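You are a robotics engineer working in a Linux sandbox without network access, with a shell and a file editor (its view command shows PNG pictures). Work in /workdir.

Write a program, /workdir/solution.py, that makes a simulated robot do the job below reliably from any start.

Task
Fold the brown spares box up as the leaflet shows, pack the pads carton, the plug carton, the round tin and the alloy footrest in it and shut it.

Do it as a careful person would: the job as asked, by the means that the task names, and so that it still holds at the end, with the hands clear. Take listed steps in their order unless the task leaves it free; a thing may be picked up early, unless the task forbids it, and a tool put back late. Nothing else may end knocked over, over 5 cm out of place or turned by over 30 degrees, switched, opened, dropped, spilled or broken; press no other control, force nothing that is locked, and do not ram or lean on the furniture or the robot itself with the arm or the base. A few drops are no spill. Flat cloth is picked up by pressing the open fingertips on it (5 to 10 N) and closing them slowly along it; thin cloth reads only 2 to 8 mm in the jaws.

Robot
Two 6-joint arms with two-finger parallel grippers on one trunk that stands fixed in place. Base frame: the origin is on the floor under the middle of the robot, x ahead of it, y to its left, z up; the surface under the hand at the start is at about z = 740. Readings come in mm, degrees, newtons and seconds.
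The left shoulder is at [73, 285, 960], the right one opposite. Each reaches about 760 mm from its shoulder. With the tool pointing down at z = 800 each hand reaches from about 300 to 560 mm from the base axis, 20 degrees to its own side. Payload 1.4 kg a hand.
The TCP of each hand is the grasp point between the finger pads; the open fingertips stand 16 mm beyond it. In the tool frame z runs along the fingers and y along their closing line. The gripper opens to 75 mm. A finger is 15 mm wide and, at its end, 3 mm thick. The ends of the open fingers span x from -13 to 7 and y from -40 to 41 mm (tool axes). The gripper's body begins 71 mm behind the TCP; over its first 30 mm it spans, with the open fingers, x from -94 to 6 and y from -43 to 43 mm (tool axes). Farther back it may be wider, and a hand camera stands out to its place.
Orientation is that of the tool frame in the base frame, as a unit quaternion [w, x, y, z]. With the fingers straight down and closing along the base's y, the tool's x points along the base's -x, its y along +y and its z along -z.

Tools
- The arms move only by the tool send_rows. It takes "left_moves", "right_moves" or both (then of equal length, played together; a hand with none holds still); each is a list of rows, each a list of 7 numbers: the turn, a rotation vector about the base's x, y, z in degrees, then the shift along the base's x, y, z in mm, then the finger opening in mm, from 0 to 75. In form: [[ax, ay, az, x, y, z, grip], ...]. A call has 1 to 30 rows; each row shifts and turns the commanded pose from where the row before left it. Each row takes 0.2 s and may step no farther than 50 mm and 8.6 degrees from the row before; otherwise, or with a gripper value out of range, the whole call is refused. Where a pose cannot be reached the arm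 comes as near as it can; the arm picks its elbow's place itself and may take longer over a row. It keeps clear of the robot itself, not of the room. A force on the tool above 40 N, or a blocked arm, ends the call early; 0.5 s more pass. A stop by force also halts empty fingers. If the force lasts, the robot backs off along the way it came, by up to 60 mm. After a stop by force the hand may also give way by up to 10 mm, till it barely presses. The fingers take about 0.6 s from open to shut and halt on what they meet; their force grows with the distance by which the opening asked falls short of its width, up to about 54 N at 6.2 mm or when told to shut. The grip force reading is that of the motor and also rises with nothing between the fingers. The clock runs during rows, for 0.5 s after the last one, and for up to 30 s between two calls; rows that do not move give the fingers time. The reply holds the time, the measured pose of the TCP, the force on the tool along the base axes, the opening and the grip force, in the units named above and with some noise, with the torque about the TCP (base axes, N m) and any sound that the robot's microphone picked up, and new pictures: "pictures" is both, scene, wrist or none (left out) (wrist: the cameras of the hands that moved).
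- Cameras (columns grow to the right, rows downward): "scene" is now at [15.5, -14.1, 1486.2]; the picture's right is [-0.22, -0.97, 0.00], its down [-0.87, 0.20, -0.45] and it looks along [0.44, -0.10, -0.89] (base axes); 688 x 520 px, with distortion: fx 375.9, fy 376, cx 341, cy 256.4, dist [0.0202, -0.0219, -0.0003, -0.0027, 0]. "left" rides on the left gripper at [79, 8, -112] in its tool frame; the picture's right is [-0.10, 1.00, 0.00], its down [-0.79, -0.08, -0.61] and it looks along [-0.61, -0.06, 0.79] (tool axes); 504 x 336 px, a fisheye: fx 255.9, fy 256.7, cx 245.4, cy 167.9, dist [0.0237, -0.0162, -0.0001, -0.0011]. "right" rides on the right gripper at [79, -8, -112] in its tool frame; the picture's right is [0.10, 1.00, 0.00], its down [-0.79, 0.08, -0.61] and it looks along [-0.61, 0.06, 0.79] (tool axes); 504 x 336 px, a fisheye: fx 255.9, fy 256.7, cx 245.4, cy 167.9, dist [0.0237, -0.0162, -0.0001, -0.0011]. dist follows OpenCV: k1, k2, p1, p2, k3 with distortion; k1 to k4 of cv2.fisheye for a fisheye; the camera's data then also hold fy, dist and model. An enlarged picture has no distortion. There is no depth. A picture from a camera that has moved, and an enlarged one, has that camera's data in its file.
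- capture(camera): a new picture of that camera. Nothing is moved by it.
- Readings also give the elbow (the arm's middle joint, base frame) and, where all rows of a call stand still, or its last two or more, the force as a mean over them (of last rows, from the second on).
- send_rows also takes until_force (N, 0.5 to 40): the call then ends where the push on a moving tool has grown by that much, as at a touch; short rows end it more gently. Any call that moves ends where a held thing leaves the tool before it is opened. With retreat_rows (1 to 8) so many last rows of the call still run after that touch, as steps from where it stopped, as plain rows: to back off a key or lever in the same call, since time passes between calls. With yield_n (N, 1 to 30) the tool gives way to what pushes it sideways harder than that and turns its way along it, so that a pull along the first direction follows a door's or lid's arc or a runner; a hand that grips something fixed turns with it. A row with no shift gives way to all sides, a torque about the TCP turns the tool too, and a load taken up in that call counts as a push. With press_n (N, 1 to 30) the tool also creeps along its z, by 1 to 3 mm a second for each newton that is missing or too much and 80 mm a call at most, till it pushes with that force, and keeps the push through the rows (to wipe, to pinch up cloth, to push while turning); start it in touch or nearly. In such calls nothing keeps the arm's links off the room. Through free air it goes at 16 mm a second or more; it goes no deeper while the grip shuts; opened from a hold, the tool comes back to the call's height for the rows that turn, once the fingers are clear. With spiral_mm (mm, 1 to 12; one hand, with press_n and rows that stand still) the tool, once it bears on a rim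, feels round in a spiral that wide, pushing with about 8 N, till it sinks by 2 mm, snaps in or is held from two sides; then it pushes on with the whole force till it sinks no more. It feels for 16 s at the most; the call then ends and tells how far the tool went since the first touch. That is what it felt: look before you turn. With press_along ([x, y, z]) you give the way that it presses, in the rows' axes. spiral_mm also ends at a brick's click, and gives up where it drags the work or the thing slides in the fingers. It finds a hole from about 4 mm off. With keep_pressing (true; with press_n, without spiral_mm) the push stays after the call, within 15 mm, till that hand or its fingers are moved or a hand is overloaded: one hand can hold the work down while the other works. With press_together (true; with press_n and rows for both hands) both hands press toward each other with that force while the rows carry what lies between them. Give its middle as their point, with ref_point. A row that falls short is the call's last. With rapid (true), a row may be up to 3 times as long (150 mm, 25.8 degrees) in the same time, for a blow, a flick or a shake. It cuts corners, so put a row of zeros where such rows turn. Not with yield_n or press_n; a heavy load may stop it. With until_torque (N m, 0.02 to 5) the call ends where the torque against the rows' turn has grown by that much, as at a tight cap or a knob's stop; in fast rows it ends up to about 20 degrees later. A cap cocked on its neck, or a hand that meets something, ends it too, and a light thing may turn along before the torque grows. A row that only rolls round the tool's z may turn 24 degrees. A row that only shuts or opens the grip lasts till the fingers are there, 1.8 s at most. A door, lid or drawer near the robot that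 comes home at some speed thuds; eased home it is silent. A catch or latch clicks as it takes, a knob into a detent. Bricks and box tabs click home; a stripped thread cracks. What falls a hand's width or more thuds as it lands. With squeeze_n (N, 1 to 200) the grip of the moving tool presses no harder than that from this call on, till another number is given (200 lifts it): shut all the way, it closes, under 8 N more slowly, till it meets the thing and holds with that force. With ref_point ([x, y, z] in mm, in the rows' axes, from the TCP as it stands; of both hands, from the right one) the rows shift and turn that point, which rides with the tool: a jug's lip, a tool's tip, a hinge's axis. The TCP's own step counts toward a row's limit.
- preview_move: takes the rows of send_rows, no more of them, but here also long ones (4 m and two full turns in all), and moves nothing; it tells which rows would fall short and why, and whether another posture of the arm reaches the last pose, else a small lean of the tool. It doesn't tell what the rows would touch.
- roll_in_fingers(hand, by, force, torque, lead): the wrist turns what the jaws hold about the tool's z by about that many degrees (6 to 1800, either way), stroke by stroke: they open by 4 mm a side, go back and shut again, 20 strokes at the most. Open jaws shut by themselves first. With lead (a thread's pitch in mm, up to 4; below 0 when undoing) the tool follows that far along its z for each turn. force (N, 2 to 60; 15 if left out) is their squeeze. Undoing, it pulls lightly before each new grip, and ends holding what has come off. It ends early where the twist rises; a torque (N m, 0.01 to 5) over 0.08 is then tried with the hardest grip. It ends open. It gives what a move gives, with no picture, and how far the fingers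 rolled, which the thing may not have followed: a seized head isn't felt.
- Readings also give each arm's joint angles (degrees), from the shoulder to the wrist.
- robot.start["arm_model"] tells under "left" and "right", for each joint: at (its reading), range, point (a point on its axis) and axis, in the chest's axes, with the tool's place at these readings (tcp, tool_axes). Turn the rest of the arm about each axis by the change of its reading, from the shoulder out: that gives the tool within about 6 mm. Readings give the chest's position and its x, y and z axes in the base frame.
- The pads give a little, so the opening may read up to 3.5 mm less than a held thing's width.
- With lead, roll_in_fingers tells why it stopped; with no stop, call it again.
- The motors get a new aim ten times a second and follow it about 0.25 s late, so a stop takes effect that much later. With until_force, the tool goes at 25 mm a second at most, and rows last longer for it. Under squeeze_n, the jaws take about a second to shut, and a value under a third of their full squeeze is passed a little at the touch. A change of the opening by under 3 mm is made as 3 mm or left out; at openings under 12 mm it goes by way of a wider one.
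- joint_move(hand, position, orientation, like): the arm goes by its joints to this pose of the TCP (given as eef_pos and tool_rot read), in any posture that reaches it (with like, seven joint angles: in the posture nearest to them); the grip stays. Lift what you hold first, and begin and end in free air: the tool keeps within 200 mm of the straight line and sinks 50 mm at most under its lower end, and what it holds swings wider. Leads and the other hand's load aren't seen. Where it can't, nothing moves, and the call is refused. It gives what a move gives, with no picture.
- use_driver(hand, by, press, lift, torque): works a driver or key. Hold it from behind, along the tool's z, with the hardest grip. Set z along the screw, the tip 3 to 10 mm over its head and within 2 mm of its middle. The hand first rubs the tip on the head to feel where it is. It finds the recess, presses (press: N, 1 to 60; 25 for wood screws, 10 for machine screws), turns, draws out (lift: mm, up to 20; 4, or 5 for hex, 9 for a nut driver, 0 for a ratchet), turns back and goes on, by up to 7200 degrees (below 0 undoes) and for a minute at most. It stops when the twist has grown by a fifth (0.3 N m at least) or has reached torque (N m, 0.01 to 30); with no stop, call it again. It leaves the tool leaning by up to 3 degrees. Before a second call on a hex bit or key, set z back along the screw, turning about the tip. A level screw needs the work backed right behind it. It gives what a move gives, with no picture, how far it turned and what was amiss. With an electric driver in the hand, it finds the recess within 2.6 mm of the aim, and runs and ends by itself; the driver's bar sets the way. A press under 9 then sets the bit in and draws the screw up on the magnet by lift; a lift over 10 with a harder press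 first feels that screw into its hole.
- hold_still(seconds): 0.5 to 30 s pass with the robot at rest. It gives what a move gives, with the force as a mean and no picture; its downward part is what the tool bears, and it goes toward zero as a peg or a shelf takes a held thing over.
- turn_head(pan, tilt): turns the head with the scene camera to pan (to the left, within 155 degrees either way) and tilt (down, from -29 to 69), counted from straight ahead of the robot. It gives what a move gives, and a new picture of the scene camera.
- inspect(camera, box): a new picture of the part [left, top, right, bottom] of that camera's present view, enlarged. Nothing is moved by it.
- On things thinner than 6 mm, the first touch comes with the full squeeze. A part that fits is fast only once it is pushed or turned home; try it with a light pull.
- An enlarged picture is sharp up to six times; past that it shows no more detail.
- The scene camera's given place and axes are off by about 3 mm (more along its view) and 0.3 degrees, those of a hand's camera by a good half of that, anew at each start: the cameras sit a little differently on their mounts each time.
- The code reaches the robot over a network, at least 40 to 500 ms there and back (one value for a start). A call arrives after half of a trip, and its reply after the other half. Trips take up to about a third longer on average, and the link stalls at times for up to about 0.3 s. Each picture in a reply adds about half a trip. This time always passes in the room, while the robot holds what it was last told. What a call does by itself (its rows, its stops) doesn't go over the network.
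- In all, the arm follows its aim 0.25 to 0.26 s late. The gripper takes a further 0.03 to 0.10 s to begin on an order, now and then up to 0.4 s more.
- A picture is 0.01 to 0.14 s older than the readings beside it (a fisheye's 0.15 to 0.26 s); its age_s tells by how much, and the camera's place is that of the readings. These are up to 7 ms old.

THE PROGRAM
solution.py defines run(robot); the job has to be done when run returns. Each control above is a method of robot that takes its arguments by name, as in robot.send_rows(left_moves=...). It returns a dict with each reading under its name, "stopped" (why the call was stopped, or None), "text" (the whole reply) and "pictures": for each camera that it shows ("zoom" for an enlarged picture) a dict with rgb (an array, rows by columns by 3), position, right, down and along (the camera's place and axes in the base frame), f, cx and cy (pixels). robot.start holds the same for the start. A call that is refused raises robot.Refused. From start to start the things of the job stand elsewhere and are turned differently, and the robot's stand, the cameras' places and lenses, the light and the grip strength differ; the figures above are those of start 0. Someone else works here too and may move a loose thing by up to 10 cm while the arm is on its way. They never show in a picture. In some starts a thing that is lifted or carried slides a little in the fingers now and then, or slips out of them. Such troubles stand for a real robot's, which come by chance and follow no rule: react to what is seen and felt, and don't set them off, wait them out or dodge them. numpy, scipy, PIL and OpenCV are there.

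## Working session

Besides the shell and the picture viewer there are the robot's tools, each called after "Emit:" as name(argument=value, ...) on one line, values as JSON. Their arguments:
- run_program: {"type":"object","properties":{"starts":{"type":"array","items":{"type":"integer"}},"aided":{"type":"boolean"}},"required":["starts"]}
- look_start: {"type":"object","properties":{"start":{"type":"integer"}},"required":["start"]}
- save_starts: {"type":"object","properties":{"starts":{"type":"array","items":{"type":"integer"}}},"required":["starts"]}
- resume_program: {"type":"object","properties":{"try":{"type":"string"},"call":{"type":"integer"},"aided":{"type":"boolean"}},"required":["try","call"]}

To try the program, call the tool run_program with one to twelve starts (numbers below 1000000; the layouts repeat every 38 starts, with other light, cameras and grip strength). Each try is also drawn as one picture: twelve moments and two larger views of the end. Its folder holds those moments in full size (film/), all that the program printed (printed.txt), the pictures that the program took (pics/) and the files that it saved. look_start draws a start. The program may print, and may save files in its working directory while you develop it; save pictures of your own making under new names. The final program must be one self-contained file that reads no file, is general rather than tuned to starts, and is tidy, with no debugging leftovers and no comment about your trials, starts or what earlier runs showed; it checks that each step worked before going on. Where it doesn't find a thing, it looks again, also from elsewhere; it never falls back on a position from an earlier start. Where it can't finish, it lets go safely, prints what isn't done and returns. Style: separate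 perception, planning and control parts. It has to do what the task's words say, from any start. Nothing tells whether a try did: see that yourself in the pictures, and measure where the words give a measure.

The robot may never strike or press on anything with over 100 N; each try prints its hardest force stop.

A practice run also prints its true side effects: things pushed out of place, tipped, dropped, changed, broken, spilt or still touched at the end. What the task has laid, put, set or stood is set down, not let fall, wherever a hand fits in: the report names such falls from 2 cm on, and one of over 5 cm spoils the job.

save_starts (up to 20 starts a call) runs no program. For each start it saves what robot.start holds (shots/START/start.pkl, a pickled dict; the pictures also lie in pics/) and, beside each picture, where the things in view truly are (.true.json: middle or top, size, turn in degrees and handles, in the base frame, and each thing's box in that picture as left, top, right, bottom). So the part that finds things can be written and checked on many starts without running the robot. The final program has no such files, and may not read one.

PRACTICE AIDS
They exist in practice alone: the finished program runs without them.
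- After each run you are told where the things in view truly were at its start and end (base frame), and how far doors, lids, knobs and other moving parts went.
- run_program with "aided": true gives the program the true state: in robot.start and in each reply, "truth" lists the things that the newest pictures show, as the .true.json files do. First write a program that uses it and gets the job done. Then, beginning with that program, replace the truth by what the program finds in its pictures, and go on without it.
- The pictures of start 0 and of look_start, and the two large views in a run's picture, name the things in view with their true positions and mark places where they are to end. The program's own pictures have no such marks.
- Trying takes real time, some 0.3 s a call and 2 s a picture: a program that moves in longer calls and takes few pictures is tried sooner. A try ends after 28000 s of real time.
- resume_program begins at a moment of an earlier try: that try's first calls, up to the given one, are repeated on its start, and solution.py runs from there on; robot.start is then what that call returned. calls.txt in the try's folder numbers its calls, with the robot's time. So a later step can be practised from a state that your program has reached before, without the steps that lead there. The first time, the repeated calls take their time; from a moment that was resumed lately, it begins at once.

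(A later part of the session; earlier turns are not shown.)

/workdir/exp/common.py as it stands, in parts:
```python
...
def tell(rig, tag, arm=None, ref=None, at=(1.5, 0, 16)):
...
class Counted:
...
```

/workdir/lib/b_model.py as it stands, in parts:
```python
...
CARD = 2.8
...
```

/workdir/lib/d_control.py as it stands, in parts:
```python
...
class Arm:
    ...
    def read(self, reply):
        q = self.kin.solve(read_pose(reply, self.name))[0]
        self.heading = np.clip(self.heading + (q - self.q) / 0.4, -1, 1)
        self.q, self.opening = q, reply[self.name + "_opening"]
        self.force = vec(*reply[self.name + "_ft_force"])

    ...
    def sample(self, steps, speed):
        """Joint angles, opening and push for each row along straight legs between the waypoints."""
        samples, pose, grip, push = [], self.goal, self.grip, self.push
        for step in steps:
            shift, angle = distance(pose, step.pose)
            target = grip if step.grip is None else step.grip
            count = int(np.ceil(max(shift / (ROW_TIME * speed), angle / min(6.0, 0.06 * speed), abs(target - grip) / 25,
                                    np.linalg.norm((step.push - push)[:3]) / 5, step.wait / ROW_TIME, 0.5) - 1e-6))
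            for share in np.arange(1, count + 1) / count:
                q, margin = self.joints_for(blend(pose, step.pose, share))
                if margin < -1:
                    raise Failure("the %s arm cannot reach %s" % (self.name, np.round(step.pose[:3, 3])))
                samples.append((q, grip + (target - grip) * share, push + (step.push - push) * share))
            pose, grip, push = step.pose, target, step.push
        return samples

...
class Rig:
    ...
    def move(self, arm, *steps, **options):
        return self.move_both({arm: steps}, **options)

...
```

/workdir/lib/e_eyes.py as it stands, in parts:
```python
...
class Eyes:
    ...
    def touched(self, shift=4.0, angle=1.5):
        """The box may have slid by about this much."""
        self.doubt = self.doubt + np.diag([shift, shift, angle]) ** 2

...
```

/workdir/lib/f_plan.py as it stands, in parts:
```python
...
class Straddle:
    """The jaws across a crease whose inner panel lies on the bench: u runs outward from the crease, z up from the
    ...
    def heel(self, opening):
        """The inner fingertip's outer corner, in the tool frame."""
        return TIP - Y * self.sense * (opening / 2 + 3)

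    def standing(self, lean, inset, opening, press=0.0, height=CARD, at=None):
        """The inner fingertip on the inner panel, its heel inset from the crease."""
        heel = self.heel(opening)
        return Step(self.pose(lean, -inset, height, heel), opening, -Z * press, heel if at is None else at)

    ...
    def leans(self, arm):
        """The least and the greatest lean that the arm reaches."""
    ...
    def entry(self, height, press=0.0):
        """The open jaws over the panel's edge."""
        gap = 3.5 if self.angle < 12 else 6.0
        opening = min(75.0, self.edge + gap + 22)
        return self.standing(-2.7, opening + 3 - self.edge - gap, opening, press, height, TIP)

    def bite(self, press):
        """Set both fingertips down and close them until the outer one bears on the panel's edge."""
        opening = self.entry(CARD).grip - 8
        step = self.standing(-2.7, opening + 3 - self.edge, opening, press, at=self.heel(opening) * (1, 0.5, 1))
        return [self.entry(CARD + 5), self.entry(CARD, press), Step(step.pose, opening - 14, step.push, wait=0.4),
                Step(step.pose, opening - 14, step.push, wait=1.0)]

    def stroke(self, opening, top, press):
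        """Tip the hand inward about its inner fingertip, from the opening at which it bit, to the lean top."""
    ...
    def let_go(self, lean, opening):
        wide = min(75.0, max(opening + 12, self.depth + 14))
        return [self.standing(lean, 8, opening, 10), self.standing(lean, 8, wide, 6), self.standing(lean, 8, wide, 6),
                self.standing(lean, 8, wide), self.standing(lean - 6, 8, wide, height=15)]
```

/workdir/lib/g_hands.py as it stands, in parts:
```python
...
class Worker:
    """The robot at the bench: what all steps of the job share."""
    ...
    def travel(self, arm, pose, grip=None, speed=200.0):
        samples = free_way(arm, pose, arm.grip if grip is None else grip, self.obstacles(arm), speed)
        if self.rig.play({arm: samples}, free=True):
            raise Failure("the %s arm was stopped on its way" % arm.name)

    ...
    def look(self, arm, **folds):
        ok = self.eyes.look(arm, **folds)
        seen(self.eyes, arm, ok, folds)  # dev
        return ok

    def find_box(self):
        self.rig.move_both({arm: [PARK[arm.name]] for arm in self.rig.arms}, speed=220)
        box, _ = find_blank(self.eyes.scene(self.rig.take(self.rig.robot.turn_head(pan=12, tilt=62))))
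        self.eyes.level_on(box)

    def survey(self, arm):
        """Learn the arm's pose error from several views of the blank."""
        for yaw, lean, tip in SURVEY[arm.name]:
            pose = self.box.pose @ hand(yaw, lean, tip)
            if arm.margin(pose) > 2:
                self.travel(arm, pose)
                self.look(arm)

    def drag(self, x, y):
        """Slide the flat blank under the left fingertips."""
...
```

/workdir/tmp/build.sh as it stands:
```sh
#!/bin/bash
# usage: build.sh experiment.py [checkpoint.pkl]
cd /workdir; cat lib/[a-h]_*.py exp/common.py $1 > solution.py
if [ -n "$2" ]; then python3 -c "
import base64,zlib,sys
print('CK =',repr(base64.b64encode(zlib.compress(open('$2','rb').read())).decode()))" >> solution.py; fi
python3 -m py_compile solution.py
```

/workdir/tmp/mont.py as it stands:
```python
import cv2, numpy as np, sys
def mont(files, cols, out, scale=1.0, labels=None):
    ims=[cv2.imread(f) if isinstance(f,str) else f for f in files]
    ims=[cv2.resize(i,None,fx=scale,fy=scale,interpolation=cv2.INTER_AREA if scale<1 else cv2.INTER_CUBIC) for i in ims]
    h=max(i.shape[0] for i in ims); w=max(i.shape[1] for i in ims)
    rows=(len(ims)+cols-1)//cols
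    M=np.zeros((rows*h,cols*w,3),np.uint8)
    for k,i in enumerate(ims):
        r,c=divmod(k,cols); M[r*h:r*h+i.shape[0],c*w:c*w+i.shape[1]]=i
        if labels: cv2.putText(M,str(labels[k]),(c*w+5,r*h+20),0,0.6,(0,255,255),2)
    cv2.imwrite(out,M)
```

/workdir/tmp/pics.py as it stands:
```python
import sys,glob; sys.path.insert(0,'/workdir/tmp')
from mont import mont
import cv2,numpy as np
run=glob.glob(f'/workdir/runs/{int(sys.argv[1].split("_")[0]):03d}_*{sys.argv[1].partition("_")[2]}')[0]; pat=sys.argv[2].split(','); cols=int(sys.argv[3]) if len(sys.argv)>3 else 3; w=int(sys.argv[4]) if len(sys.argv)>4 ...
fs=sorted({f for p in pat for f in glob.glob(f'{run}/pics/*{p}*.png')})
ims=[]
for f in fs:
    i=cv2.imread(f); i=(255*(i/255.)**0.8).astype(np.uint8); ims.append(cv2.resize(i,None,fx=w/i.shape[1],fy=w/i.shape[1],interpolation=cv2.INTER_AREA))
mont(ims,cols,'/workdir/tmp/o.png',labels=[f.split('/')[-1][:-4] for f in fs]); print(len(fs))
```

Emit:
run_program(starts=[31], aided=true)

```text
start 31: the program ran to its end; ended at 190 s after 74 calls; force stops 3, the hardest at 40 N; side effects: none; picture: runs/018_start31/film.png
truly, at the start (base frame, mm): brown spares box middle [432.0, 77.0, 741.0], turned -3.0 degrees; pads carton middle [396.0, -259.0, 750.0], turned 18.0 degrees; brown spares box inside top [432.0, 79.0, 743.0], turned -3.0 degrees; plug carton middle [460.0, -370.0, 750.0], turned -86.0 degrees; round tin middle [233.0, -145.0, 750.0], turned 157.0 degrees; alloy footrest middle [436.0, -174.0, 750.0], turned -15.0 degrees; brown spares box left side middle [314.0, 84.0, 741.0], turned to 0.0 degrees (shut 90.0, open 0.0); brown spares box left front ear middle [308.0, -29.0, 741.0], turned to -0.0 degrees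 (shut 90.0, open 0.0); brown spares box left back ear middle [320.0, 196.0, 741.0], turned to 0.0 degrees (shut 90.0, open 0.0); brown spares box front wall middle [426.0, -36.0, 741.0], turned to -0.0 degrees (shut 90.0, open 0.0); brown spares box wall top middle [424.0, -66.0, 741.0], turned to -0.0 degrees (shut 90.0, open 0.0); brown spares box inner wall middle [423.0, -95.0, 741.0], turned to -0.0 degrees (shut 90.0, open 0.0); brown spares box back wall middle [438.0, 191.0, 741.0], turned to -0.0 degrees (shut 90.0, open 0.0); brown spares box left lid wing middle [336.0, 308.0, 741.0], turned to 0.0 degrees (shut 90.0, open 0.0); brown spares box right side middle [550.0, 71.0, 741.0], turned to 0.0 degrees (shut 90.0, open 0.0); brown spares box right front ear middle [544.0, -41.0, 741.0], turned to -0.0 degrees (shut 90.0, open 0.0)
truly, at the end (base frame, mm): brown spares box middle [356.0, 115.0, 741.0], turned -4.0 degrees; pads carton middle [396.0, -259.0, 750.0], turned 18.0 degrees; brown spares box inside top [356.0, 117.0, 743.0], turned -4.0 degrees; plug carton middle [460.0, -370.0, 750.0], turned -86.0 degrees; round tin middle [233.0, -145.0, 750.0], turned 157.0 degrees; alloy footrest middle [436.0, -174.0, 750.0], turned -15.0 degrees; brown spares box lid flap middle [376.0, 434.0, 756.0], turned to 42.5 degrees (shut 90.0, open 0.0); brown spares box lid middle [370.0, 336.0, 741.0], turned to 0.0 degrees (shut 90.0, open 0.0); brown spares box left lid wing middle [264.0, 346.0, 749.0], turned to 20.6 degrees (shut 90.0, open 0.0); brown spares box right lid wing middle [473.0, 333.0, 755.0], turned to 40.6 degrees (shut 90.0, open 0.0); brown spares box back wall middle [363.0, 228.0, 741.0], turned to -0.0 degrees (shut 90.0, open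 0.0); brown spares box left back ear middle [248.0, 235.0, 752.0], turned to 0.1 degrees (shut 90.0, open 0.0); brown spares box right back ear middle [481.0, 220.0, 743.0], turned to 0.2 degrees (shut 90.0, open 0.0); brown spares box left side middle [241.0, 123.0, 752.0], turned to 23.9 degrees (shut 90.0, open 0.0); brown spares box right side middle [474.0, 108.0, 743.0], turned to 3.6 degrees (shut 90.0, open 0.0); brown spares box front wall middle [349.0, 2.0, 742.0], turned to 0.0 degrees (shut 90.0, open 0.0)
truly, parts that move: brown spares box left side turns from 90 (shut) to 0 (open) degrees: 0 at the start, 0 to 54.4 on the way, 23.9 at the end; brown spares box left front ear turns from 90 (shut) to 0 (open) degrees: -0 at the start, -0 to 0.1 on the way, 0.1 at the end; brown spares box left back ear turns from 90 (shut) to 0 (open) degrees: 0 at the start, 0 to 0.2 on the way, 0.1 at the end; brown spares box front wall turns from 90 (shut) to 0 (open) degrees: -0 at the start, -0 to 0.3 on the way, 0 at the end; brown spares box wall top turns from 90 (shut) to 0 (open) degrees: -0 at the start, -0.1 to -0 on the way, -0.1 at the end; brown spares box inner wall turns from 90 (shut) to 0 (open) degrees: -0 at the start, -0 to -0 on the way, -0 at the end; brown spares box back wall turns from 90 (shut) to 0 (open) degrees: -0 at the start, -0.4 to 0.1 on the way, -0 at the end; brown spares box left lid wing turns from 90 (shut) to 0 (open) degrees: 0 at the start, 0 to 20.6 on the way, 20.6 at the end
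```

```bash
cd /workdir; tail -n +5 runs/018*/log.txt
```

```text
[32.9] dragged | (374 118 741 -6 0)  
   look l True n 140 sup 1.00 miss [-19.  22.  -1.  -0.   0.   2.] box 376 127 -5.3 
CHECKPOINT dragged 14
   look l True n 142 sup 1.00 miss [-1.  0. -1. -0. -0. -0.] box 377 127 -5.2 
[42.1] far shut l g 65.9 gF 9 tip [-16 -0  1] off [ 0 -0 -2] rot [ 0 0 -0] F [-4 1 21] |   
[45.0] lever 36 57.3 l g 47.2 gF 0 tip [-12  1 -2] off [-6 1 -7] rot [ 0 -1 -0] F [-2 -1 18] | (377 117 741 -6 0)  
[49.0] up | (375 118 741 -6 0)  
   look l True n 153 sup 1.00 miss [-1. -0. -1.  0.  0.  0.] box 378 127 -5.6 far 1(0)
[53.4] far shut l g 74.9 gF 0 tip [-23 -1  4] off [0 0 0] rot [0 0 0] F [ 1 -0 2] |  stopped in row 4 (left hand): the force on the tool passed its limit at 40 N (the readings are from after the stop); the commanded pose is now the measured one 
[58.6] lever 56 55.9 l g 48.1 gF 0 tip [-10 -3  0] off [0 0 0] rot [0 0 0] F [ 1 -2 1] | far=3 stopped in row 19 (left hand): the arm was blocked (hand on something outside); the commanded pose is now the measured one 
[63.0] up | (370 121 741 -6 0)  
   look l True n 133 sup 0.94 miss [ 3.  2.  5. -0. -2.  1.] box 373 130 -6.0 far 12(3)
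   look l True n 134 sup 0.97 miss [ 2.  5.  2. -0. -1.  0.] box 373 128 -6.1 
[72.0] near shut l g 69.5 gF 0 tip [-14 -5  4] off [0 0 0] rot [0 0 0] F [-2 1 4] |  stopped in row 7 (left hand): the force on the tool passed its limit at 40 N (the readings are from after the stop); the commanded pose is now the measured one 
[76.7] lever 36 59.8 l g 50.2 gF 0 tip [-7 -3 3] off [ 3 -3 -3] rot [ 1 2 -1] F [-1 -1 18] | near=10  
[80.5] up |   
   look l True n 162 sup 1.00 miss [-0.  1. -0.  0. -1.  0.] box 372 127 -6.3 near 8(10)
[85.7] near shut l g 69.1 gF 6 tip [-16 -3  4] off [0 0 0] rot [0 0 0] F [-0 -0 2] | (365 121 741 -6 0) stopped in row 8 (left hand): the force on the tool passed its limit at 40 N (the readings are from after the stop); the commanded pose is now the measured one 
[89.6] lever 40 56.2 l g 48.4 gF 17 tip [-4 -2 2] off [ 6 -2 -3] rot [ 1 2 -0] F [-1 1 17] | (371 120 741 -6 0) near=54  
[93.7] up | near=24  
   look l True n 157 sup 0.99 miss [-3.  1. -1.  0. -0. -0.] box 375 127 -5.9 near 22(24)
   look l True n 173 sup 1.00 miss [-0. -1.  1.  1. -0. -0.] box 375 127 -5.8 
[103.5] far_wing shut l g 57.4 gF 7 tip [-16  2  2] off [ 2 2 -0] rot [0 0 0] F [-6 0 25] |   
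[106.4] lever 36 48.8 l g 40.7 gF 0 tip [-13  4 -2] off [-6 4 -7] rot [ 1 -1 1] F [-4 -1 20] | far_wing=16  
[110.3] up |   
   look l True n 162 sup 0.92 miss [ 2. -2. -1.  0.  0. -1.] box 376 128 -5.4 far_wing 1(16)
[117.1] far_wing shut l g 56.3 gF 9 tip [-16 -0  1] off [ 1 -0 -2] rot [ 0 0 -0] F [-1 -2 25] | (374 120 742 -6 0)  
[121.5] lever 56 44.1 l g 35.5 gF 3 tip [-3 -1 5] off [0 0 0] rot [0 0 0] F [-0 0 -1] | (371 119 742 -5 0) far_wing=81 stopped in row 15 (left hand): the arm was blocked (hand on something outside); the commanded pose is now the measured one 
[125.9] up | (368 118 742 -4 0) far_wing=41  
   look l True n 174 sup 1.00 miss [12. -4. -1.  0. -0. -2.] box 371 127 -3.5 far_wing 39(41)
   look l True n 141 sup 0.99 miss [-2. -2. -1. -0.  0.  0.] box 372 128 -3.6 
[135.9] near_wing shut l g 60.8 gF 6 tip [-16  1 -0] off [ 4 1 -3] rot [-0 1 0] F [-4 -4 29] |   
[138.7] lever 36 51.1 l g 42.1 gF 0 tip [-15  1  2] off [-6 1 -3] rot [-0 1 -0] F [ 1 -1 17] | near_wing=9  
[142.4] up | (365 120 742 -3 0)  
   look l True n 149 sup 0.96 miss [ 6. -0. -1. -0.  0. -1.] box 369 130 -2.8 near_wing 1(9)
[148.6] near_wing shut l g 61.9 gF 9 tip [-17  1 -0] off [ 3 1 -3] rot [-0 1 1] F [-3 -3 26] |   
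[151.9] lever 44 49.2 l g 40.7 gF 0 tip [-13  1  2] off [-2 1 -4] rot [-0 2 -0] F [ 0 -2 15] | near_wing=21  
[155.7] up | (357 121 742 -4 0)  
   look l True n 143 sup 0.90 miss [ 6. -2.  0.  0.  0.  1.] box 361 131 -3.4 near_wing 2(21)
   look l True n 137 sup 0.95 miss [ 0.  3.  0. -0. -0. -0.] box 361 130 -3.4 
[166.5] flap shut l g 57.1 gF 17 tip [-15  6  2] off [ 4 6 -1] rot [-0 1 0] F [ 1 1 27] | (357 125 742 -4 0)  
[169.4] lever 36 48.4 l g 41.6 gF 4 tip [-5 5 -0] off [ 2 5 -5] rot [1 0 0] F [-0 -3 28] | (357 121 742 -4 0) flap=41  
[173.8] up | (357 118 741 -4 0) flap=18  
   look l True n 140 sup 0.94 miss [ 5.  2. -3. -0. -0. -0.] box 358 127 -3.2 flap 23(18)
[180.3] flap shut l g 56.3 gF 16 tip [-17  2  1] off [ 3 2 -1] rot [-0 -0 0] F [ 3 2 23] | (357 123 742 -4 0)  
[184.4] lever 56 36.4 l g 34.4 gF 14 tip [-6 2 2] off [ 2 2 -1] rot [ 1 0 -0] F [ 0 -1 22] | (357 119 742 -4 0) flap=84  
[189.5] up | (356 115 741 -4 0) flap=42  
   look l True n 155 sup 0.97 miss [-3.  4. -1. -0. -1.  0.] box 360 124 -3.4 flap 42(42)
CHECKPOINT levered 74
```

```bash
cd /workdir; python3 - <<'E'
s=open('lib/f_plan.py').read()
s=s.replace("at=self.heel(opening) * (1, 0.5, 1))","at=self.heel(opening) * (1, 0.6, 1))")
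s=s.replace("""self.standing(lean, 8, wide), self.standing(lean - 6, 8, wide, height=15)]""","""self.standing(lean, 8, wide), self.standing(lean - 6, 8, wide, height=15),
                self.standing(30, 20, wide, height=55)]""")
open('lib/f_plan.py','w').write(s)
s=open('lib/d_control.py').read()
s=s.replace("np.linalg.norm((step.push - push)[:3]) / 5,","np.linalg.norm((step.push - push)[:3]) / 4,")
open('lib/d_control.py','w').write(s)
E
cat > exp/e6.py <<'E'
def lever(job, name, along, sense, top, press, squeeze):
    a, rig = job.left, job.rig
    S = Straddle(job.box, name, along, sense); top = min(top, S.leans(a)[1])
    rig.move(a, S.entry(45), S.entry(CARD + 12), speed=120)
    rig.move(a, *S.bite(press), speed=100, squeeze_n=squeeze); tell(rig, f'{name} shut', a, S.frame, S.heel(a.opening))
    steps = S.stroke(a.opening, top, press)
    rig.move(a, *steps[:2], speed=150); tell(rig, f'   a', a, S.frame, S.heel(a.opening))
    rig.move(a, *steps[2:], speed=150); tell(rig, f'   lever {top} {steps[-1].grip + 10:.1f}', a, S.frame, S.heel(a.opening))
    rig.move(a, *S.let_go(top, a.opening), squeeze_n=200)
    job.eyes.touched(5, 2)
    job.look(a, **{name: (0, 60)})
def run(robot):
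    job = Worker(Counted(robot)); job.find_box(); job.survey(job.left); job.drag(350, 150); job.drag(350, 150)
    for name, along, sense, press, squeeze in (('far', 20, 1, 19, 18), ('near', 20, -1, 19, 18), ('far_wing', 235, 1, 19, 24), ('near_wing', 235, -1, 19, 24), ('flap', 0, 1, 19, 14)):
        job.travel(job.left, Straddle(job.box, name, along, sense).entry(45).pose, 75); job.look(job.left)
        lever(job, name, along, sense, 36, press, squeeze)
E
tmp/build.sh exp/e6.py && python3 tmp/fake.py 31
```

```text
solution.py:21: RuntimeWarning: invalid value encountered in divide
  return np.asarray(v, float) / np.linalg.norm(v)
numpy/linalg/_linalg.py:2431: RuntimeWarning: invalid value encountered in det
  r = _umath_linalg.det(a, signature=signature)
Traceback (most recent call last):
  File "/workdir/tmp/fake.py", line 53, in <module>
    S['run'](f); print('dry run ended: t',round(f.t),'calls',f.calls,'pics',f.pics)
    ~~~~~~~~^^^
  File "solution.py", line 1145, in run
    job = Worker(Counted(robot)); job.find_box(); job.survey(job.left); job.drag(350, 150); job.drag(350, 150)
                                                                                            ~~~~~~~~^^^^^^^^^^
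  File "solution.py", line 1057, in drag
    self.rig.move(arm, raised(start, 3), Step(start, push=-Z * 12), Step(start, push=push), Step(end, push=push),
    ~~~~~~~~~~~~~^^^^^^^^^^^^^^^^^^^^^^^^^^^^^^^^^^^^^^^^^^^^^^^^^^^^^^^^^^^^^^^^^^^^^^^^^^^^^^^^^^^^^^^^^^^^^^^^
  File "solution.py", line 749, in move
    return self.move_both({arm: steps}, **options)
           ~~~~~~~~~~~~~~^^^^^^^^^^^^^^^^^^^^^^^^^
  File "solution.py", line 754, in move_both
    return self.play({arm: arm.sample([s if isinstance(s, Step) else Step(s) for s in steps], speed)
           ~~~~~~~~~^^^^^^^^^^^^^^^^^^^^^^^^^^^^^^^^^^^^^^^^^^^^^^^^^^^^^^^^^^^^^^^^^^^^^^^^^^^^^^^^
  File "solution.py", line 760, in play
    moves = {arm.name + "_moves": arm.rows([samples[min(n, len(samples) - 1)] for n in part])
                                  ~~~~~~~~^^^^^^^^^^^^^^^^^^^^^^^^^^^^^^^^^^^^^^^^^^^^^^^^^^^
  File "solution.py", line 712, in rows
    row = np.r_[rotvec(aim[:3, :3] @ self.aim[:3, :3].T), aim[:3, 3] - self.aim[:3, 3]]
                ~~~~~~^^^^^^^^^^^^^^^^^^^^^^^^^^^^^^^^^^
  File "solution.py", line 42, in rotvec
    return Rotation.from_matrix(matrix).as_rotvec(degrees=True)
           ~~~~~~~~~~~~~~~~~~~~^^^^^^^^
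  File "scipy/spatial/transform/_rotation.pyx", line 1159, in scipy.spatial.transform._rotation.Rotation.from_matrix
numpy.linalg.LinAlgError: SVD did not converge
```

Emit:
run_program(starts=[7,29], aided=true)

```text
start 7: the program crashed; ended at 87 s after 41 calls; force stops 0; side effects: none; picture: runs/019_start7/film.png
truly, at the start (base frame, mm): brown spares box middle [436.0, 144.0, 741.0], turned -5.0 degrees; pads carton middle [523.0, -240.0, 750.0], turned 156.0 degrees; brown spares box inside top [436.0, 146.0, 743.0], turned -5.0 degrees; plug carton middle [558.0, -116.0, 750.0], turned 81.0 degrees; round tin middle [422.0, -156.0, 750.0], turned -177.0 degrees; alloy footrest middle [232.0, -233.0, 750.0], turned -169.0 degrees; brown spares box left side middle [318.0, 154.0, 741.0], turned to 0.0 degrees (shut 90.0, open 0.0); brown spares box left front ear middle [309.0, 42.0, 741.0], turned to -0.0 degrees (shut 90.0, open 0.0); brown spares box front wall middle [427.0, 31.0, 741.0], turned to -0.0 degrees (shut 90.0, open 0.0); brown spares box wall top middle [425.0, 2.0, 741.0], turned to -0.0 degrees (shut 90.0, open 0.0); brown spares box inner wall middle [422.0, -28.0, 741.0], turned to -0.0 degrees (shut 90.0, open 0.0); brown spares box left back ear middle [328.0, 266.0, 741.0], turned to 0.0 degrees (shut 90.0, open 0.0); brown spares box back wall middle [445.0, 257.0, 741.0], turned to -0.0 degrees (shut 90.0, open 0.0); brown spares box right side middle [554.0, 135.0, 741.0], turned to 0.0 degrees (shut 90.0, open 0.0); brown spares box right front ear middle [545.0, 23.0, 741.0], turned to -0.0 degrees (shut 90.0, open 0.0); brown spares box left lid wing middle [347.0, 377.0, 741.0], turned to 0.0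 degrees (shut 90.0, open 0.0)
truly, at the end (base frame, mm): brown spares box middle [335.0, 148.0, 741.0], turned -10.0 degrees; pads carton middle [523.0, -240.0, 750.0], turned 156.0 degrees; brown spares box inside top [335.0, 150.0, 743.0], turned -10.0 degrees; plug carton middle [558.0, -116.0, 750.0], turned 81.0 degrees; round tin middle [422.0, -156.0, 750.0], turned -177.0 degrees; alloy footrest middle [232.0, -233.0, 750.0], turned -169.0 degrees; brown spares box right lid wing middle [481.0, 350.0, 742.0], turned to 0.2 degrees (shut 90.0, open 0.0); brown spares box lid middle [374.0, 366.0, 741.0], turned to -0.0 degrees (shut 90.0, open 0.0); brown spares box right back ear middle [471.0, 238.0, 744.0], turned to 0.1 degrees (shut 90.0, open 0.0); brown spares box lid flap middle [393.0, 467.0, 742.0], turned to 0.1 degrees (shut 90.0, open 0.0); brown spares box back wall middle [355.0, 259.0, 741.0], turned to 0.0 degrees (shut 90.0, open 0.0); brown spares box left lid wing middle [269.0, 388.0, 742.0], turned to 0.2 degrees (shut 90.0, open 0.0); brown spares box right side middle [451.0, 127.0, 744.0], turned to 4.6 degrees (shut 90.0, open 0.0); brown spares box left back ear middle [239.0, 280.0, 742.0], turned to 0.2 degrees (shut 90.0, open 0.0); brown spares box left side middle [219.0, 169.0, 742.0], turned to 0.2 degrees (shut 90.0, open 0.0); brown spares box right front ear middle [431.0, 16.0, 744.0], turned to 0.3 degrees (shut 90.0, open 0.0)
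truly, parts that move: brown spares box left side turns from 90 (shut) to 0 (open) degrees: 0 at the start, 0 to 0.2 on the way, 0.2 at the end; brown spares box left front ear turns from 90 (shut) to 0 (open) degrees: -0 at the start, -0 to -0 on the way, -0 at the end; brown spares box front wall turns from 90 (shut) to 0 (open) degrees: -0 at the start, -0 to -0 on the way, 0 at the end; brown spares box wall top turns from 90 (shut) to 0 (open) degrees: -0 at the start, -0 to -0 on the way, -0 at the end; brown spares box inner wall turns from 90 (shut) to 0 (open) degrees: -0 at the start, -0 to -0 on the way, -0 at the end; brown spares box left back ear turns from 90 (shut) to 0 (open) degrees: 0 at the start, 0 to 0.2 on the way, 0.2 at the end; brown spares box back wall turns from 90 (shut) to 0 (open) degrees: -0 at the start, -0 to 0.1 on the way, 0 at the end; brown spares box right side turns from 90 (shut) to 0 (open) degrees: 0 at the start, 0 to 9.6 on the way, 4.6 at the end
Traceback (most recent call last):
  File "solution.py", line 1147, in run
    job.travel(job.left, Straddle(job.box, name, along, sense).entry(45).pose, 75); job.look(job.left)
    ~~~~~~~~~~^^^^^^^^^^^^^^^^^^^^^^^^^^^^^^^^^^^^^^^^^^^^^^^^^^^^^^^^^^^^^^^^^^^^
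  File "solution.py", line 1025, in travel
    samples = free_way(arm, pose, arm.grip if grip is None else grip, self.obstacles(arm), speed)
  File "solution.py", line 906, in free_way
    samples = arm.swing([pose for pose in lifted if arm.margin(pose) > 0] + [target], grip, speed)
  File "solution.py", line 696, in swing
    raise Failure("the %s arm cannot reach %s" % (self.name, np.round(pose[:3, 3])))
<run_path>.Failure: the left arm cannot reach [275. 396. 799.]

start 29: the program ran to its end; ended at 108 s after 57 calls; force stops 0; side effects: none; picture: runs/019_start29/film.png
truly, at the start (base frame, mm): brown spares box middle [438.0, 161.0, 741.0], turned -4.0 degrees; pads carton middle [418.0, -280.0, 750.0], turned -76.0 degrees; brown spares box inside top [438.0, 162.0, 743.0], turned -4.0 degrees; plug carton middle [616.0, -212.0, 750.0], turned -139.0 degrees; round tin middle [504.0, -158.0, 750.0], turned 74.0 degrees; alloy footrest middle [291.0, -259.0, 750.0], turned 166.0 degrees; brown spares box left front ear middle [313.0, 57.0, 741.0], turned to -0.0 degrees (shut 90.0, open 0.0); brown spares box left side middle [320.0, 169.0, 741.0], turned to 0.0 degrees (shut 90.0, open 0.0); brown spares box front wall middle [430.0, 48.0, 741.0], turned to -0.0 degrees (shut 90.0, open 0.0); brown spares box wall top middle [428.0, 18.0, 741.0], turned to -0.0 degrees (shut 90.0, open 0.0); brown spares box inner wall middle [426.0, -12.0, 741.0], turned to -0.0 degrees (shut 90.0, open 0.0); brown spares box left back ear middle [328.0, 281.0, 741.0], turned to 0.0 degrees (shut 90.0, open 0.0); brown spares box back wall middle [446.0, 274.0, 741.0], turned to -0.0 degrees (shut 90.0, open 0.0); brown spares box right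 front ear middle [548.0, 40.0, 741.0], turned to -0.0 degrees (shut 90.0, open 0.0); brown spares box right side middle [556.0, 152.0, 741.0], turned to 0.0 degrees (shut 90.0, open 0.0); brown spares box right back ear middle [564.0, 265.0, 741.0], turned to 0.0 degrees (shut 90.0, open 0.0)
truly, at the end (base frame, mm): brown spares box middle [379.0, 158.0, 742.0], turned -9.0 degrees; pads carton middle [418.0, -280.0, 750.0], turned -76.0 degrees; brown spares box inside top [379.0, 159.0, 743.0], turned -9.0 degrees; plug carton middle [616.0, -212.0, 750.0], turned -139.0 degrees; round tin middle [504.0, -158.0, 750.0], turned 74.0 degrees; alloy footrest middle [291.0, -259.0, 750.0], turned 166.0 degrees; brown spares box lid flap middle [432.0, 478.0, 742.0], turned to 0.2 degrees (shut 90.0, open 0.0); brown spares box lid middle [415.0, 376.0, 741.0], turned to 0.0 degrees (shut 90.0, open 0.0); brown spares box right lid wing middle [522.0, 362.0, 742.0], turned to 0.2 degrees (shut 90.0, open 0.0); brown spares box left lid wing middle [309.0, 397.0, 742.0], turned to 0.4 degrees (shut 90.0, open 0.0); brown spares box back wall middle [397.0, 269.0, 742.0], turned to -0.0 degrees (shut 90.0, open 0.0); brown spares box right back ear middle [514.0, 250.0, 742.0], turned to 0.2 degrees (shut 90.0, open 0.0); brown spares box left back ear middle [281.0, 288.0, 742.0], turned to 0.2 degrees (shut 90.0, open 0.0); brown spares box right side middle [496.0, 139.0, 742.0], turned to 0.2 degrees (shut 90.0, open 0.0); brown spares box left side middle [262.0, 177.0, 742.0], turned to 0.9 degrees (shut 90.0, open 0.0); brown spares box front wall middle [361.0, 46.0, 741.0], turned to 0.0 degrees (shut 90.0, open 0.0)
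truly, parts that move: brown spares box left front ear turns from 90 (shut) to 0 (open) degrees: -0 at the start, -0 to -0 on the way, 0 at the end; brown spares box left side turns from 90 (shut) to 0 (open) degrees: 0 at the start, 0 to 1.3 on the way, 0.9 at the end; brown spares box front wall turns from 90 (shut) to 0 (open) degrees: -0 at the start, -0 to 0.2 on the way, 0 at the end; brown spares box wall top turns from 90 (shut) to 0 (open) degrees: -0 at the start, -0 to -0 on the way, 0 at the end; brown spares box inner wall turns from 90 (shut) to 0 (open) degrees: -0 at the start, -0 to -0 on the way, 0 at the end; brown spares box left back ear turns from 90 (shut) to 0 (open) degrees: 0 at the start, 0 to 0.2 on the way, 0.2 at the end; brown spares box back wall turns from 90 (shut) to 0 (open) degrees: -0 at the start, -0.2 to 0.1 on the way, -0 at the end; brown spares box right front ear turns from 90 (shut) to 0 (open) degrees: -0 at the start, -0 to 0.2 on the way, 0.2 at the end
```

```bash
cd /workdir; for r in runs/019* runs/020*; do tail -n +5 $r/log.txt | cut -c1-150; done
```

```text
[28.5] dragged | (365 143 742 -7 0)  
   look l True n 142 sup 0.99 miss [-19.   4.  -1.   0.  -0.   3.] box 367 144 -6.6 
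[35.1] dragged | (357 145 741 -7 0)  
   look l True n 136 sup 0.99 miss [-8.  5. -0. -0.  0. -0.] box 358 145 -6.4 
   look l True n 119 sup 1.00 miss [-2. -0. -1.  0. -0. -0.] box 359 145 -6.3 
[43.0] far shut l g 62.5 gF 16 tip [-13 -1 -0] off [ 1 -1 -3] rot [ 0 -0 -0] F [ 1 -1 19] | (359 145 741 -7 0)  
[45.0]  a l g 51.9 gF 4 tip [-4 -1 -1] off [ 3 -1 -4] rot [-0 -1 -0] F [ 1 -0 11] | (357 145 741 -7 0) far=9  
[47.3]  lever 36 54.9 l g 44.2 gF 0 tip [-4 -1 -3] off [-2 -1 -9] rot [-1 -1 -0] F [ 1 0 11] | far=0  
   look l True n 64 sup 0.78 miss [ 5.  0. -1. -0.  0.  1.] box 354 146 -7.6 far 60(0)
   look l False n 49 sup 0.45 miss [ 5.  0. -1. -0.  0.  1.] box 354 146 -7.6 
[56.4] near shut l g 74.5 gF 0 tip [-17 -1  2] off [ 4 -2 -1] rot [0 1 0] F [-0 1 4] | (350 147 741 -7 0)  
[57.8]  a l g 59.8 gF 4 tip [-8 -1 1] off [ 8 -1 -2] rot [-1 -8 0] F [-1 -0 5] | (352 147 741 -7 0)  
[60.0]  lever 36 63.0 l g 54.1 gF 0 tip [-13  0  1] off [ 3 0 -4] rot [ -1 -10 -0] F [-7 1 9] |   
   look l False n 89 sup 0.68 miss [ 5.  0. -1. -0.  0.  1.] box 354 146 -7.6 near 0(0)
   look l True n 119 sup 0.91 miss [-1. -4. -0.  1.  0. -1.] box 359 148 -6.5 
[71.8] far_wing shut l g 49.6 gF 0 tip [-15 -0 -0] off [-1 -0 -3] rot [ 0 -10  1] F [-4 -1 21] | (358 147 742 -7 0)  
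[73.2]  a l g 34.8 gF 0 tip [-13  1 -1] off [-13  1 -4] rot [ 1 -9 1] F [-3 -3 19] | (360 147 742 -7 0)  
[75.4]  lever 36 44.9 l g 34.4 gF 0 tip [-10 -5 -1] off [-10 -5 -7] rot [ -0 -11  2] F [2 0 5] | (370 146 742 -7 0)  
   look l True n 73 sup 0.72 miss [-25.   1.   9.  -1.  -4.   1.] box 377 147 -7.1 far_wing 13(0)
   look l True n 105 sup 0.73 miss [ 0. -1. -1.  0. -1.  0.] box 376 148 -7.1 
[86.0] near_wing shut l g 47.9 gF 0 tip [-10  2 13] off [ 3 2 10] rot [ 0 -10  0] F [-2 -3 24] |   
[87.2]  a l g 35.2 gF 0 tip [-0 2 5] off [-1 2 1] rot [ -0 -10 -0] F [-3 1 10] | (372 146 741 -8 0)  
[89.5]  lever 36 45.0 l g 34.8 gF 0 tip [2 7 2] off [ 2 7 -4] rot [-2 -9 -0] F [-3 -0 12] | (372 144 742 -7 0)  
   look l True n 108 sup 0.76 miss [-14.  13.  -0.  -3.  -1.   4.] box 375 135 -10.0 near_wing 0(0)
   look l True n 87 sup 0.78 miss [-6. -5.  6. -3.  1. -0.] box 377 140 -10.2 
[101.8] flap shut l g 47.9 gF 0 tip [-18 -5  2] off [-5 -5 -0] rot [11 -0 -1] F [ 2 -2 22] | (377 145 742 -10 0)  
[103.0]  a l g 35.9 gF 0 tip [-15 -5  2] off [-15 -5 -2] rot [10 1 -1] F [ 3 -3 16] | (377 147 742 -10 0)  
[105.2]  lever 36 44.4 l g 35.2 gF 0 tip [-8 -5 -2] off [-7 -5 -7] rot [11 -1 0] F [ 0 -2 13] | (379 153 742 -10 0)  
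   look l True n 47 sup 0.94 miss [ -4. -10.  -1.  -0.  -2.  -3.] box 388 151 -8.4 flap 7(0)
[32.0] dragged | (361 145 741 -8 0)  
   look l True n 138 sup 0.99 miss [-19.   6.  -1.  -0.  -0.   4.] box 366 141 -8.5 
[39.5] dragged | (350 150 741 -9 0)  
   look l True n 134 sup 1.00 miss [-4.  4. -0.  0. -0. -0.] box 354 146 -8.3 
   look l True n 112 sup 1.00 miss [-1.  1. -0. -0. -0.  0.] box 354 146 -8.4 
[48.5] far shut l g 59.7 gF 10 tip [-10  0 -0] off [ 4 1 -3] rot [ 0 -0 -0] F [-2 1 18] |   
[49.9]  a l g 52.3 gF 8 tip [-3 0 -0] off [ 2 0 -3] rot [ 0 -1 -1] F [ 5 0 14] | far=10  
[52.9]  lever 36 53.2 l g 41.6 gF 0 tip [-1 0 -1] off [-2 0 -8] rot [-1 -1 -0] F [ 4 -2 8] | far=4  
   look l True n 63 sup 0.90 miss [10. -2. -5. -1.  0.  1.] box 345 149 -10.2 far 60(4)
   look l False n 48 sup 0.53 miss [10. -2. -5. -1.  0.  1.] box 345 149 -10.2 
[62.7] near shut l g 74.8 gF 0 tip [-35  1 23] off [-14  1 20] rot [-0 -1 1] F [-0 0 -3] | (333 153 741 -10 0)  
[63.8]  a l g 65.7 gF 0 tip [-30  3 28] off [-9 3 25] rot [-2 -7 1] F [-3 1 0] |   
[66.2]  lever 36 63.2 l g 52.6 gF 0 tip [-57 12 20] off [-42 12 14] rot [ -4 -13 -1] F [-3 0 1] |   
   look l True n 149 sup 0.93 miss [10.  2.  1. -0. -0. -1.] box 336 149 -9.2 near 2(0)
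   look l True n 114 sup 0.86 miss [-2. -1. -2. -0.  1. -0.] box 337 149 -9.2 
[79.7] far_wing shut l g 48.2 gF 0 tip [-16 -15  1] off [ -2 -15 -1] rot [-2 -5 1] F [-6 0 8] |   
[81.2]  a l g 36.7 gF 0 tip [-12 -15  1] off [-12 -15 -2] rot [-2 -3 1] F [4 2 5] | (336 153 742 -10 0)  
[83.7]  lever 36 45.0 l g 36.3 gF 0 tip [-14 -21  1] off [-13 -21 -5] rot [-3 -3 1] F [ 4 -0 -0] | (335 148 741 -10 0)  
   look l False n 38 sup 0.59 miss [-2. -1. -2. -0.  1. -0.] box 337 149 -9.2 far_wing 0(0)tail: cannot open 'runs/020*/log.txt' for reading: No such file or directory
```

```bash
cd /workdir; for r in 008 009; do sed 's/rot \[[^]]*\]//' runs/$r*/log.txt | cut -c1-190 | tail -32 | head -40; echo; done; sed -n 1,60p runs/019_start29/calls.txt | sed -n 28,36p | cut -c1-300
```

```text
box 434.92213733573186 84.35546861177434 -2.8640124369027156
cal left True [ 5.8  0.4  0.3 -0.7 -2.7  2.9]
cal left True [-3.8  2.5  0.3  0.1 -0.1 -0.7]
cal left True [-3.2 -0.7  2.   0.3  0.4  0.9]
cal left True [ 0.8 -0.1  2.7  0.  -0.1 -0.4]
cal right True [ 5.3  3.8 -7.   0.3  2.3 -1.2]
cal right True [ 4.3 -3.1 -0.2 -0.5 -0.4  0.5]
cal right True [-0.2 -2.1 -0.7  0.3  0.9  0.3]
cal right True [-0.1 -0.2 -1.   0.  -0.2 -0.7]
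[47.3] hold l tip [  7.7 106.2   7.3] off [-3.4  1.5  2.8] F [-3.3  3.3 20.4] open 59.8 {'box': (432.0, 77.0, 741.0, -3.0, 0)} 
[53.2] above r tip [-117.5  -27.9   19.4] off [1.6 0.6 0.9] F [ 0.6 -0.1 -2.5] open 75.1 {'box': (432.0, 77.0, 741.0, -3.0, 0)} 
[54.4] down r tip [-119.4  -28.8    6. ] off [-2.4 -0.3 -1. ] F [-1.8 -3.1  5.4] open 74.9 {'box': (432.0, 77.0, 741.0, -3.0, 0)} 
[56.1] in r tip [-102.2  -34.1    6.8] off [ 4.9 -5.6 -0.2] F [-7.5 -6.3  0.6] open 75.1 {'box': (434.0, 77.0, 742.0, -2.0, 0)} 
[57.8] arc 6 r tip [-101.1  -34.2   13.2] off [ 6.2 -5.7 -0.2] F [-2.4  0.5 -5.5] open 75.1 {'box': (435.0, 76.0, 744.0, -2.0, 2), 'back': 1.8, 'near': 2.0, 'far_back': 1.8, 'near_back': 1.6
[58.8] arc 14 r tip [-100.9  -34.3   17.4] off [ 5.1 -5.8 -3.4] F [-1.7  1.7 -4. ] open 75.1 {'box': (435.0, 76.0, 747.0, -2.0, 3), 'back': 3.4, 'near': 3.2, 'far_back': 3.3, 'near_back': 3.
[None] pic {'box': (435.0, 76.0, 747.0, -2.0, 4), 'back': 3.5, 'near': 3.2, 'far_back': 3.4, 'near_back': 3.1} 
[60.6] arc 25 r tip [-86.5 -30.8  32.2] off [16.1 -2.3  1.9] F [-0.3 -0.7 -2.9] open 75.1 {'box': (435.0, 76.0, 742.0, -2.0, 0)} 
[61.8] arc 40 r tip [-80.5 -31.5  38. ] off [14.7 -3.  -4. ] F [-0.5  0.3 -3.9] open 75.1 {'box': (435.0, 76.0, 742.0, -2.0, 0)} 
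[63.3] arc 60 r tip [-69.6 -31.2  50.9] off [11.4 -2.7 -2.9] F [-5.9 -8.7  1.3] open 75.1 {'box': (435.0, 76.0, 742.0, -2.0, 0)} 
[None] pic {'box': (435.0, 76.0, 742.0, -2.0, 0)} 
[None] released l tip [  8.7 105.8   6.9] off [-2.3  1.1  2.4] F [-2.7  1.6 21.2] open 59.8 {'box': (435.0, 76.0, 742.0, -2.0, 0)} 
[70.5] above r tip [-121.3  -25.5   33.6] off [2.2 3.  2.8] F [ 2.   6.4 -2. ] open 75.1 {'box': (435.0, 76.0, 742.0, -2.0, 0)} 
[71.7] down r tip [-124.4  -31.5   19.4] off [-2.9 -3.   0.1] F [-2.8 -0.3  7.8] open 74.9 {'box': (435.0, 76.0, 742.0, -2.0, 0)} 
[73.4] in r tip [-103.6  -31.4   20.4] off [ 7.9 -2.9  1.1] F [-5.3 -6.3  1.8] open 75.1 {'box': (436.0, 76.0, 742.0, -2.0, 0)} 
[75.0] arc 6 r tip [-103.1  -31.2   25. ] off [ 8.6 -2.7 -0.7] F [-0.4 -0.9 -5.4] open 75.1 {'box': (436.0, 76.0, 744.0, -2.0, 1), 'back': 1.4, 'near': 2.1, 'far_back': 1.4, 'near_back': 1.3
[76.0] arc 14 r tip [-97.2 -27.6  37.9] off [13.3  0.9  4.9] F [ 0.3  0.6 -3.7] open 75.1 {'box': (436.0, 75.0, 741.0, -2.0, 0), 'near': 1.2, 'far_back': 1.3, 'near_back': 1.3} 
[None] pic {'box': (436.0, 75.0, 741.0, -2.0, 0), 'near': 1.2, 'far_back': 1.3, 'near_back': 1.3} 
[77.8] arc 25 r tip [-91.6 -30.5  45.4] off [15.5 -2.   2.9] F [-1.1  0.4 -4.3] open 75.1 {'box': (436.0, 75.0, 741.0, -2.0, 0), 'near': 1.2, 'far_back': 1.3, 'near_back': 1.3} 
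[79.0] arc 40 r tip [-85.7 -32.5  54.1] off [13.9 -4.  -0.1] F [-0.7  0.2 -4.9] open 75.1 {'box': (436.0, 75.0, 741.0, -2.0, 0), 'near': 1.2, 'far_back': 1.3, 'near_back': 1.3} 
[80.4] arc 60 r tip [-76.9 -33.4  60.2] off [ 8.6 -4.9 -5.9] F [-0.8 -0.5 -3.1] open 75.1 {'box': (436.0, 75.0, 741.0, -2.0, 0), 'near': 1.2, 'far_back': 1.3, 'near_back': 1.3} 
[None] pic {'box': (436.0, 75.0, 741.0, -2.0, 0), 'near': 1.2, 'far_back': 1.3, 'near_back': 1.3} 
[None] released l tip [  9.4 105.4   7. ] off [-1.7  0.8  2.5] F [-3.8  2.  21.9] open 59.8 {'box': (436.0, 75.0, 741.0, -2.0, 0), 'near': 1.2, 'far_back': 1.2, 'near_back': 1.3} 

cal left True [ 6.   1.1  0.  -0.6 -2.8  2.8]
cal left True [-4.3  2.   0.6  0.1 -0.1 -0.6]
cal left True [-3.4 -1.5  2.   0.3  0.3  1.1]
cal left True [ 0.9 -1.5  3.5 -0.  -0.2 -0.2]
cal right True [ 5.   3.5 -7.2  0.4  2.3 -1.1]
cal right True [ 4.3 -2.4 -0.5 -0.3 -0.3  0.4]
cal right True [-0.8 -1.6 -0.9  0.4  1.1  0.4]
cal right True [ 0.3 -0.2 -0.6 -0.1 -0.2 -0.7]
CHECKPOINT cal 22
[51.3] hold l tip [-40.   47.9   4.6] off [-5.   2.9  2.6] F [-4.2  0.6 18.5] (432 77 741 -3 0) 
[55.1] above r tip [-148.8  -37.9   26.4] off [0. 0. 0.] F [0.  0.5 0.5] (444 83 741 -3 0) stopped in row 1 (left hand): the force on the tool passed its limit at 40 N (the readings are from
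[57.0] down r tip [-145.9  -33.    20.7] off [ 6.1  7.  20.2] F [-7.9 -7.3 14. ] (449 87 741 -3 0) 
[58.7] in r tip [-137.1  -34.2   21.3] off [ 6.9  5.8 20.8] F [-13.1  -9.9  10.9] (454 93 741 -2 0) 
[60.5] arc 4 r tip [-124.3  -35.4   26. ] off [20.1  4.6 20.9] F [-1.5 -2.9 -0.3] (453 91 741 -1 0) 
[61.5] arc 8 r tip [-124.1  -35.5   26. ] off [19.9  4.5 17.2] F [-0.3 -0.3  0.3] (453 91 741 -1 0) 
[63.0] arc 14 r tip [-124.   -36.9   25.8] off [19.   3.1 11.5] F [-1.9 -1.5 -2.6] (453 91 741 -1 0) 
[64.3] released l tip [-24.1  55.1   4.8] off [10.9 10.1  2.8] F [1.5 1.1 0.5] (453 90 741 -1 0) 
[69.2] above r tip [-151.2  -34.9   26.2] off [ 2.8  5.1 16.2] F [-6.7 -7.5 17.1] (459 99 741 -1 0) 
[70.5] down r tip [-150.1  -33.5   24.5] off [ 1.9  6.5 24. ] F [ -8.3 -10.   19.2] (460 100 741 -1 0) 
[72.2] in r tip [-134.2  -35.9   24.5] off [ 9.8  4.1 24. ] F [-12.   -8.6  10.7] (465 106 741 0 0) 
[74.0] arc 4 r tip [-116.6  -39.1   26. ] off [27.8  0.9 20.9] F [-1.9 -2.7  0.5] (464 102 741 0 0) 
[75.1] arc 8 r tip [-116.2  -39.2   26.2] off [27.8  0.8 17.4] F [-4.  -4.8  0.8] (464 102 741 0 0) 
[76.6] arc 14 r tip [-116.1  -39.5   26.4] off [26.8  0.5 12.2] F [-4.7 -5.3  0.1] (464 102 741 0 0) 
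[77.9] released l tip [-26.6  53.    5.4] off [8.4 8.  3.4] F [ 2.6 -0.1  0.2] (464 102 741 0 0) 
[83.1] above r tip [-153.8  -39.3   11. ] off [0.2 0.7 1. ] F [0.4 0.7 2.5] (464 102 741 0 0) 
[84.4] down r tip [-157.2  -46.7   -0.2] off [-5.2 -6.7 -0.7] F [-2.3  0.1  9.6] (464 102 741 0 0) 
[86.1] in r tip [-127.2  -46.8    4.5] off [16.8 -6.8  4. ] F [-2.  -4.9  2.8] (464 102 741 0 0) 
[87.6] arc 4 r tip [-118.5  -39.2   15.2] off [25.8  0.8 10.1] F [-0.4 -1.5 -3.5] (464 102 741 0 0) 
[88.6] arc 8 r tip [-117.1  -38.7   19.4] off [26.8  1.3 10.6] F [ 0.  -0.9 -3.7] (464 102 741 0 0) 
[90.2] arc 14 r tip [-116.8  -39.4   23.7] off [26.1  0.6  9.5] F [-0.2  0.7 -3.2] (464 102 741 0 0) 
[91.5] released l tip [-27.8  52.5   4.8] off [7.2 7.5 2.8] F [ 0.4  0.5 -0.1] (464 102 741 0 0) 
[95.3] later (464 102 741 0 0) 

28 55.2 s send_rows
29 56.4 s send_rows
30 57.8 s send_rows
31 60.0 s send_rows
32 62.9 s send_rows
33 63.0 s capture
34 66.5 s send_rows
35 66.6 s capture
36 68.4 s send_rows
```

```bash
cd /workdir; cat > solution.py <<'E'
def run(robot):
    print(robot.start['text'][:900]); print(robot.start.keys())
E
python3 tmp/pics.py 19_start29 left 4 400; ls runs/019_start29/pics | grep png | tr '\n' ' '
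```

```text
17
000_left.png 000_right.png 000_scene.png 002_scene.png 003_zoom.png 005_left.png 008_left.png 010_left.png 013_left.png 017_left.png 021_left.png 023_left.png 031_left.png 033_left.png 041_left.png 043_left.png 051_left.png 054_left.png 062_left.png 064_left.png 072_left.png 
```

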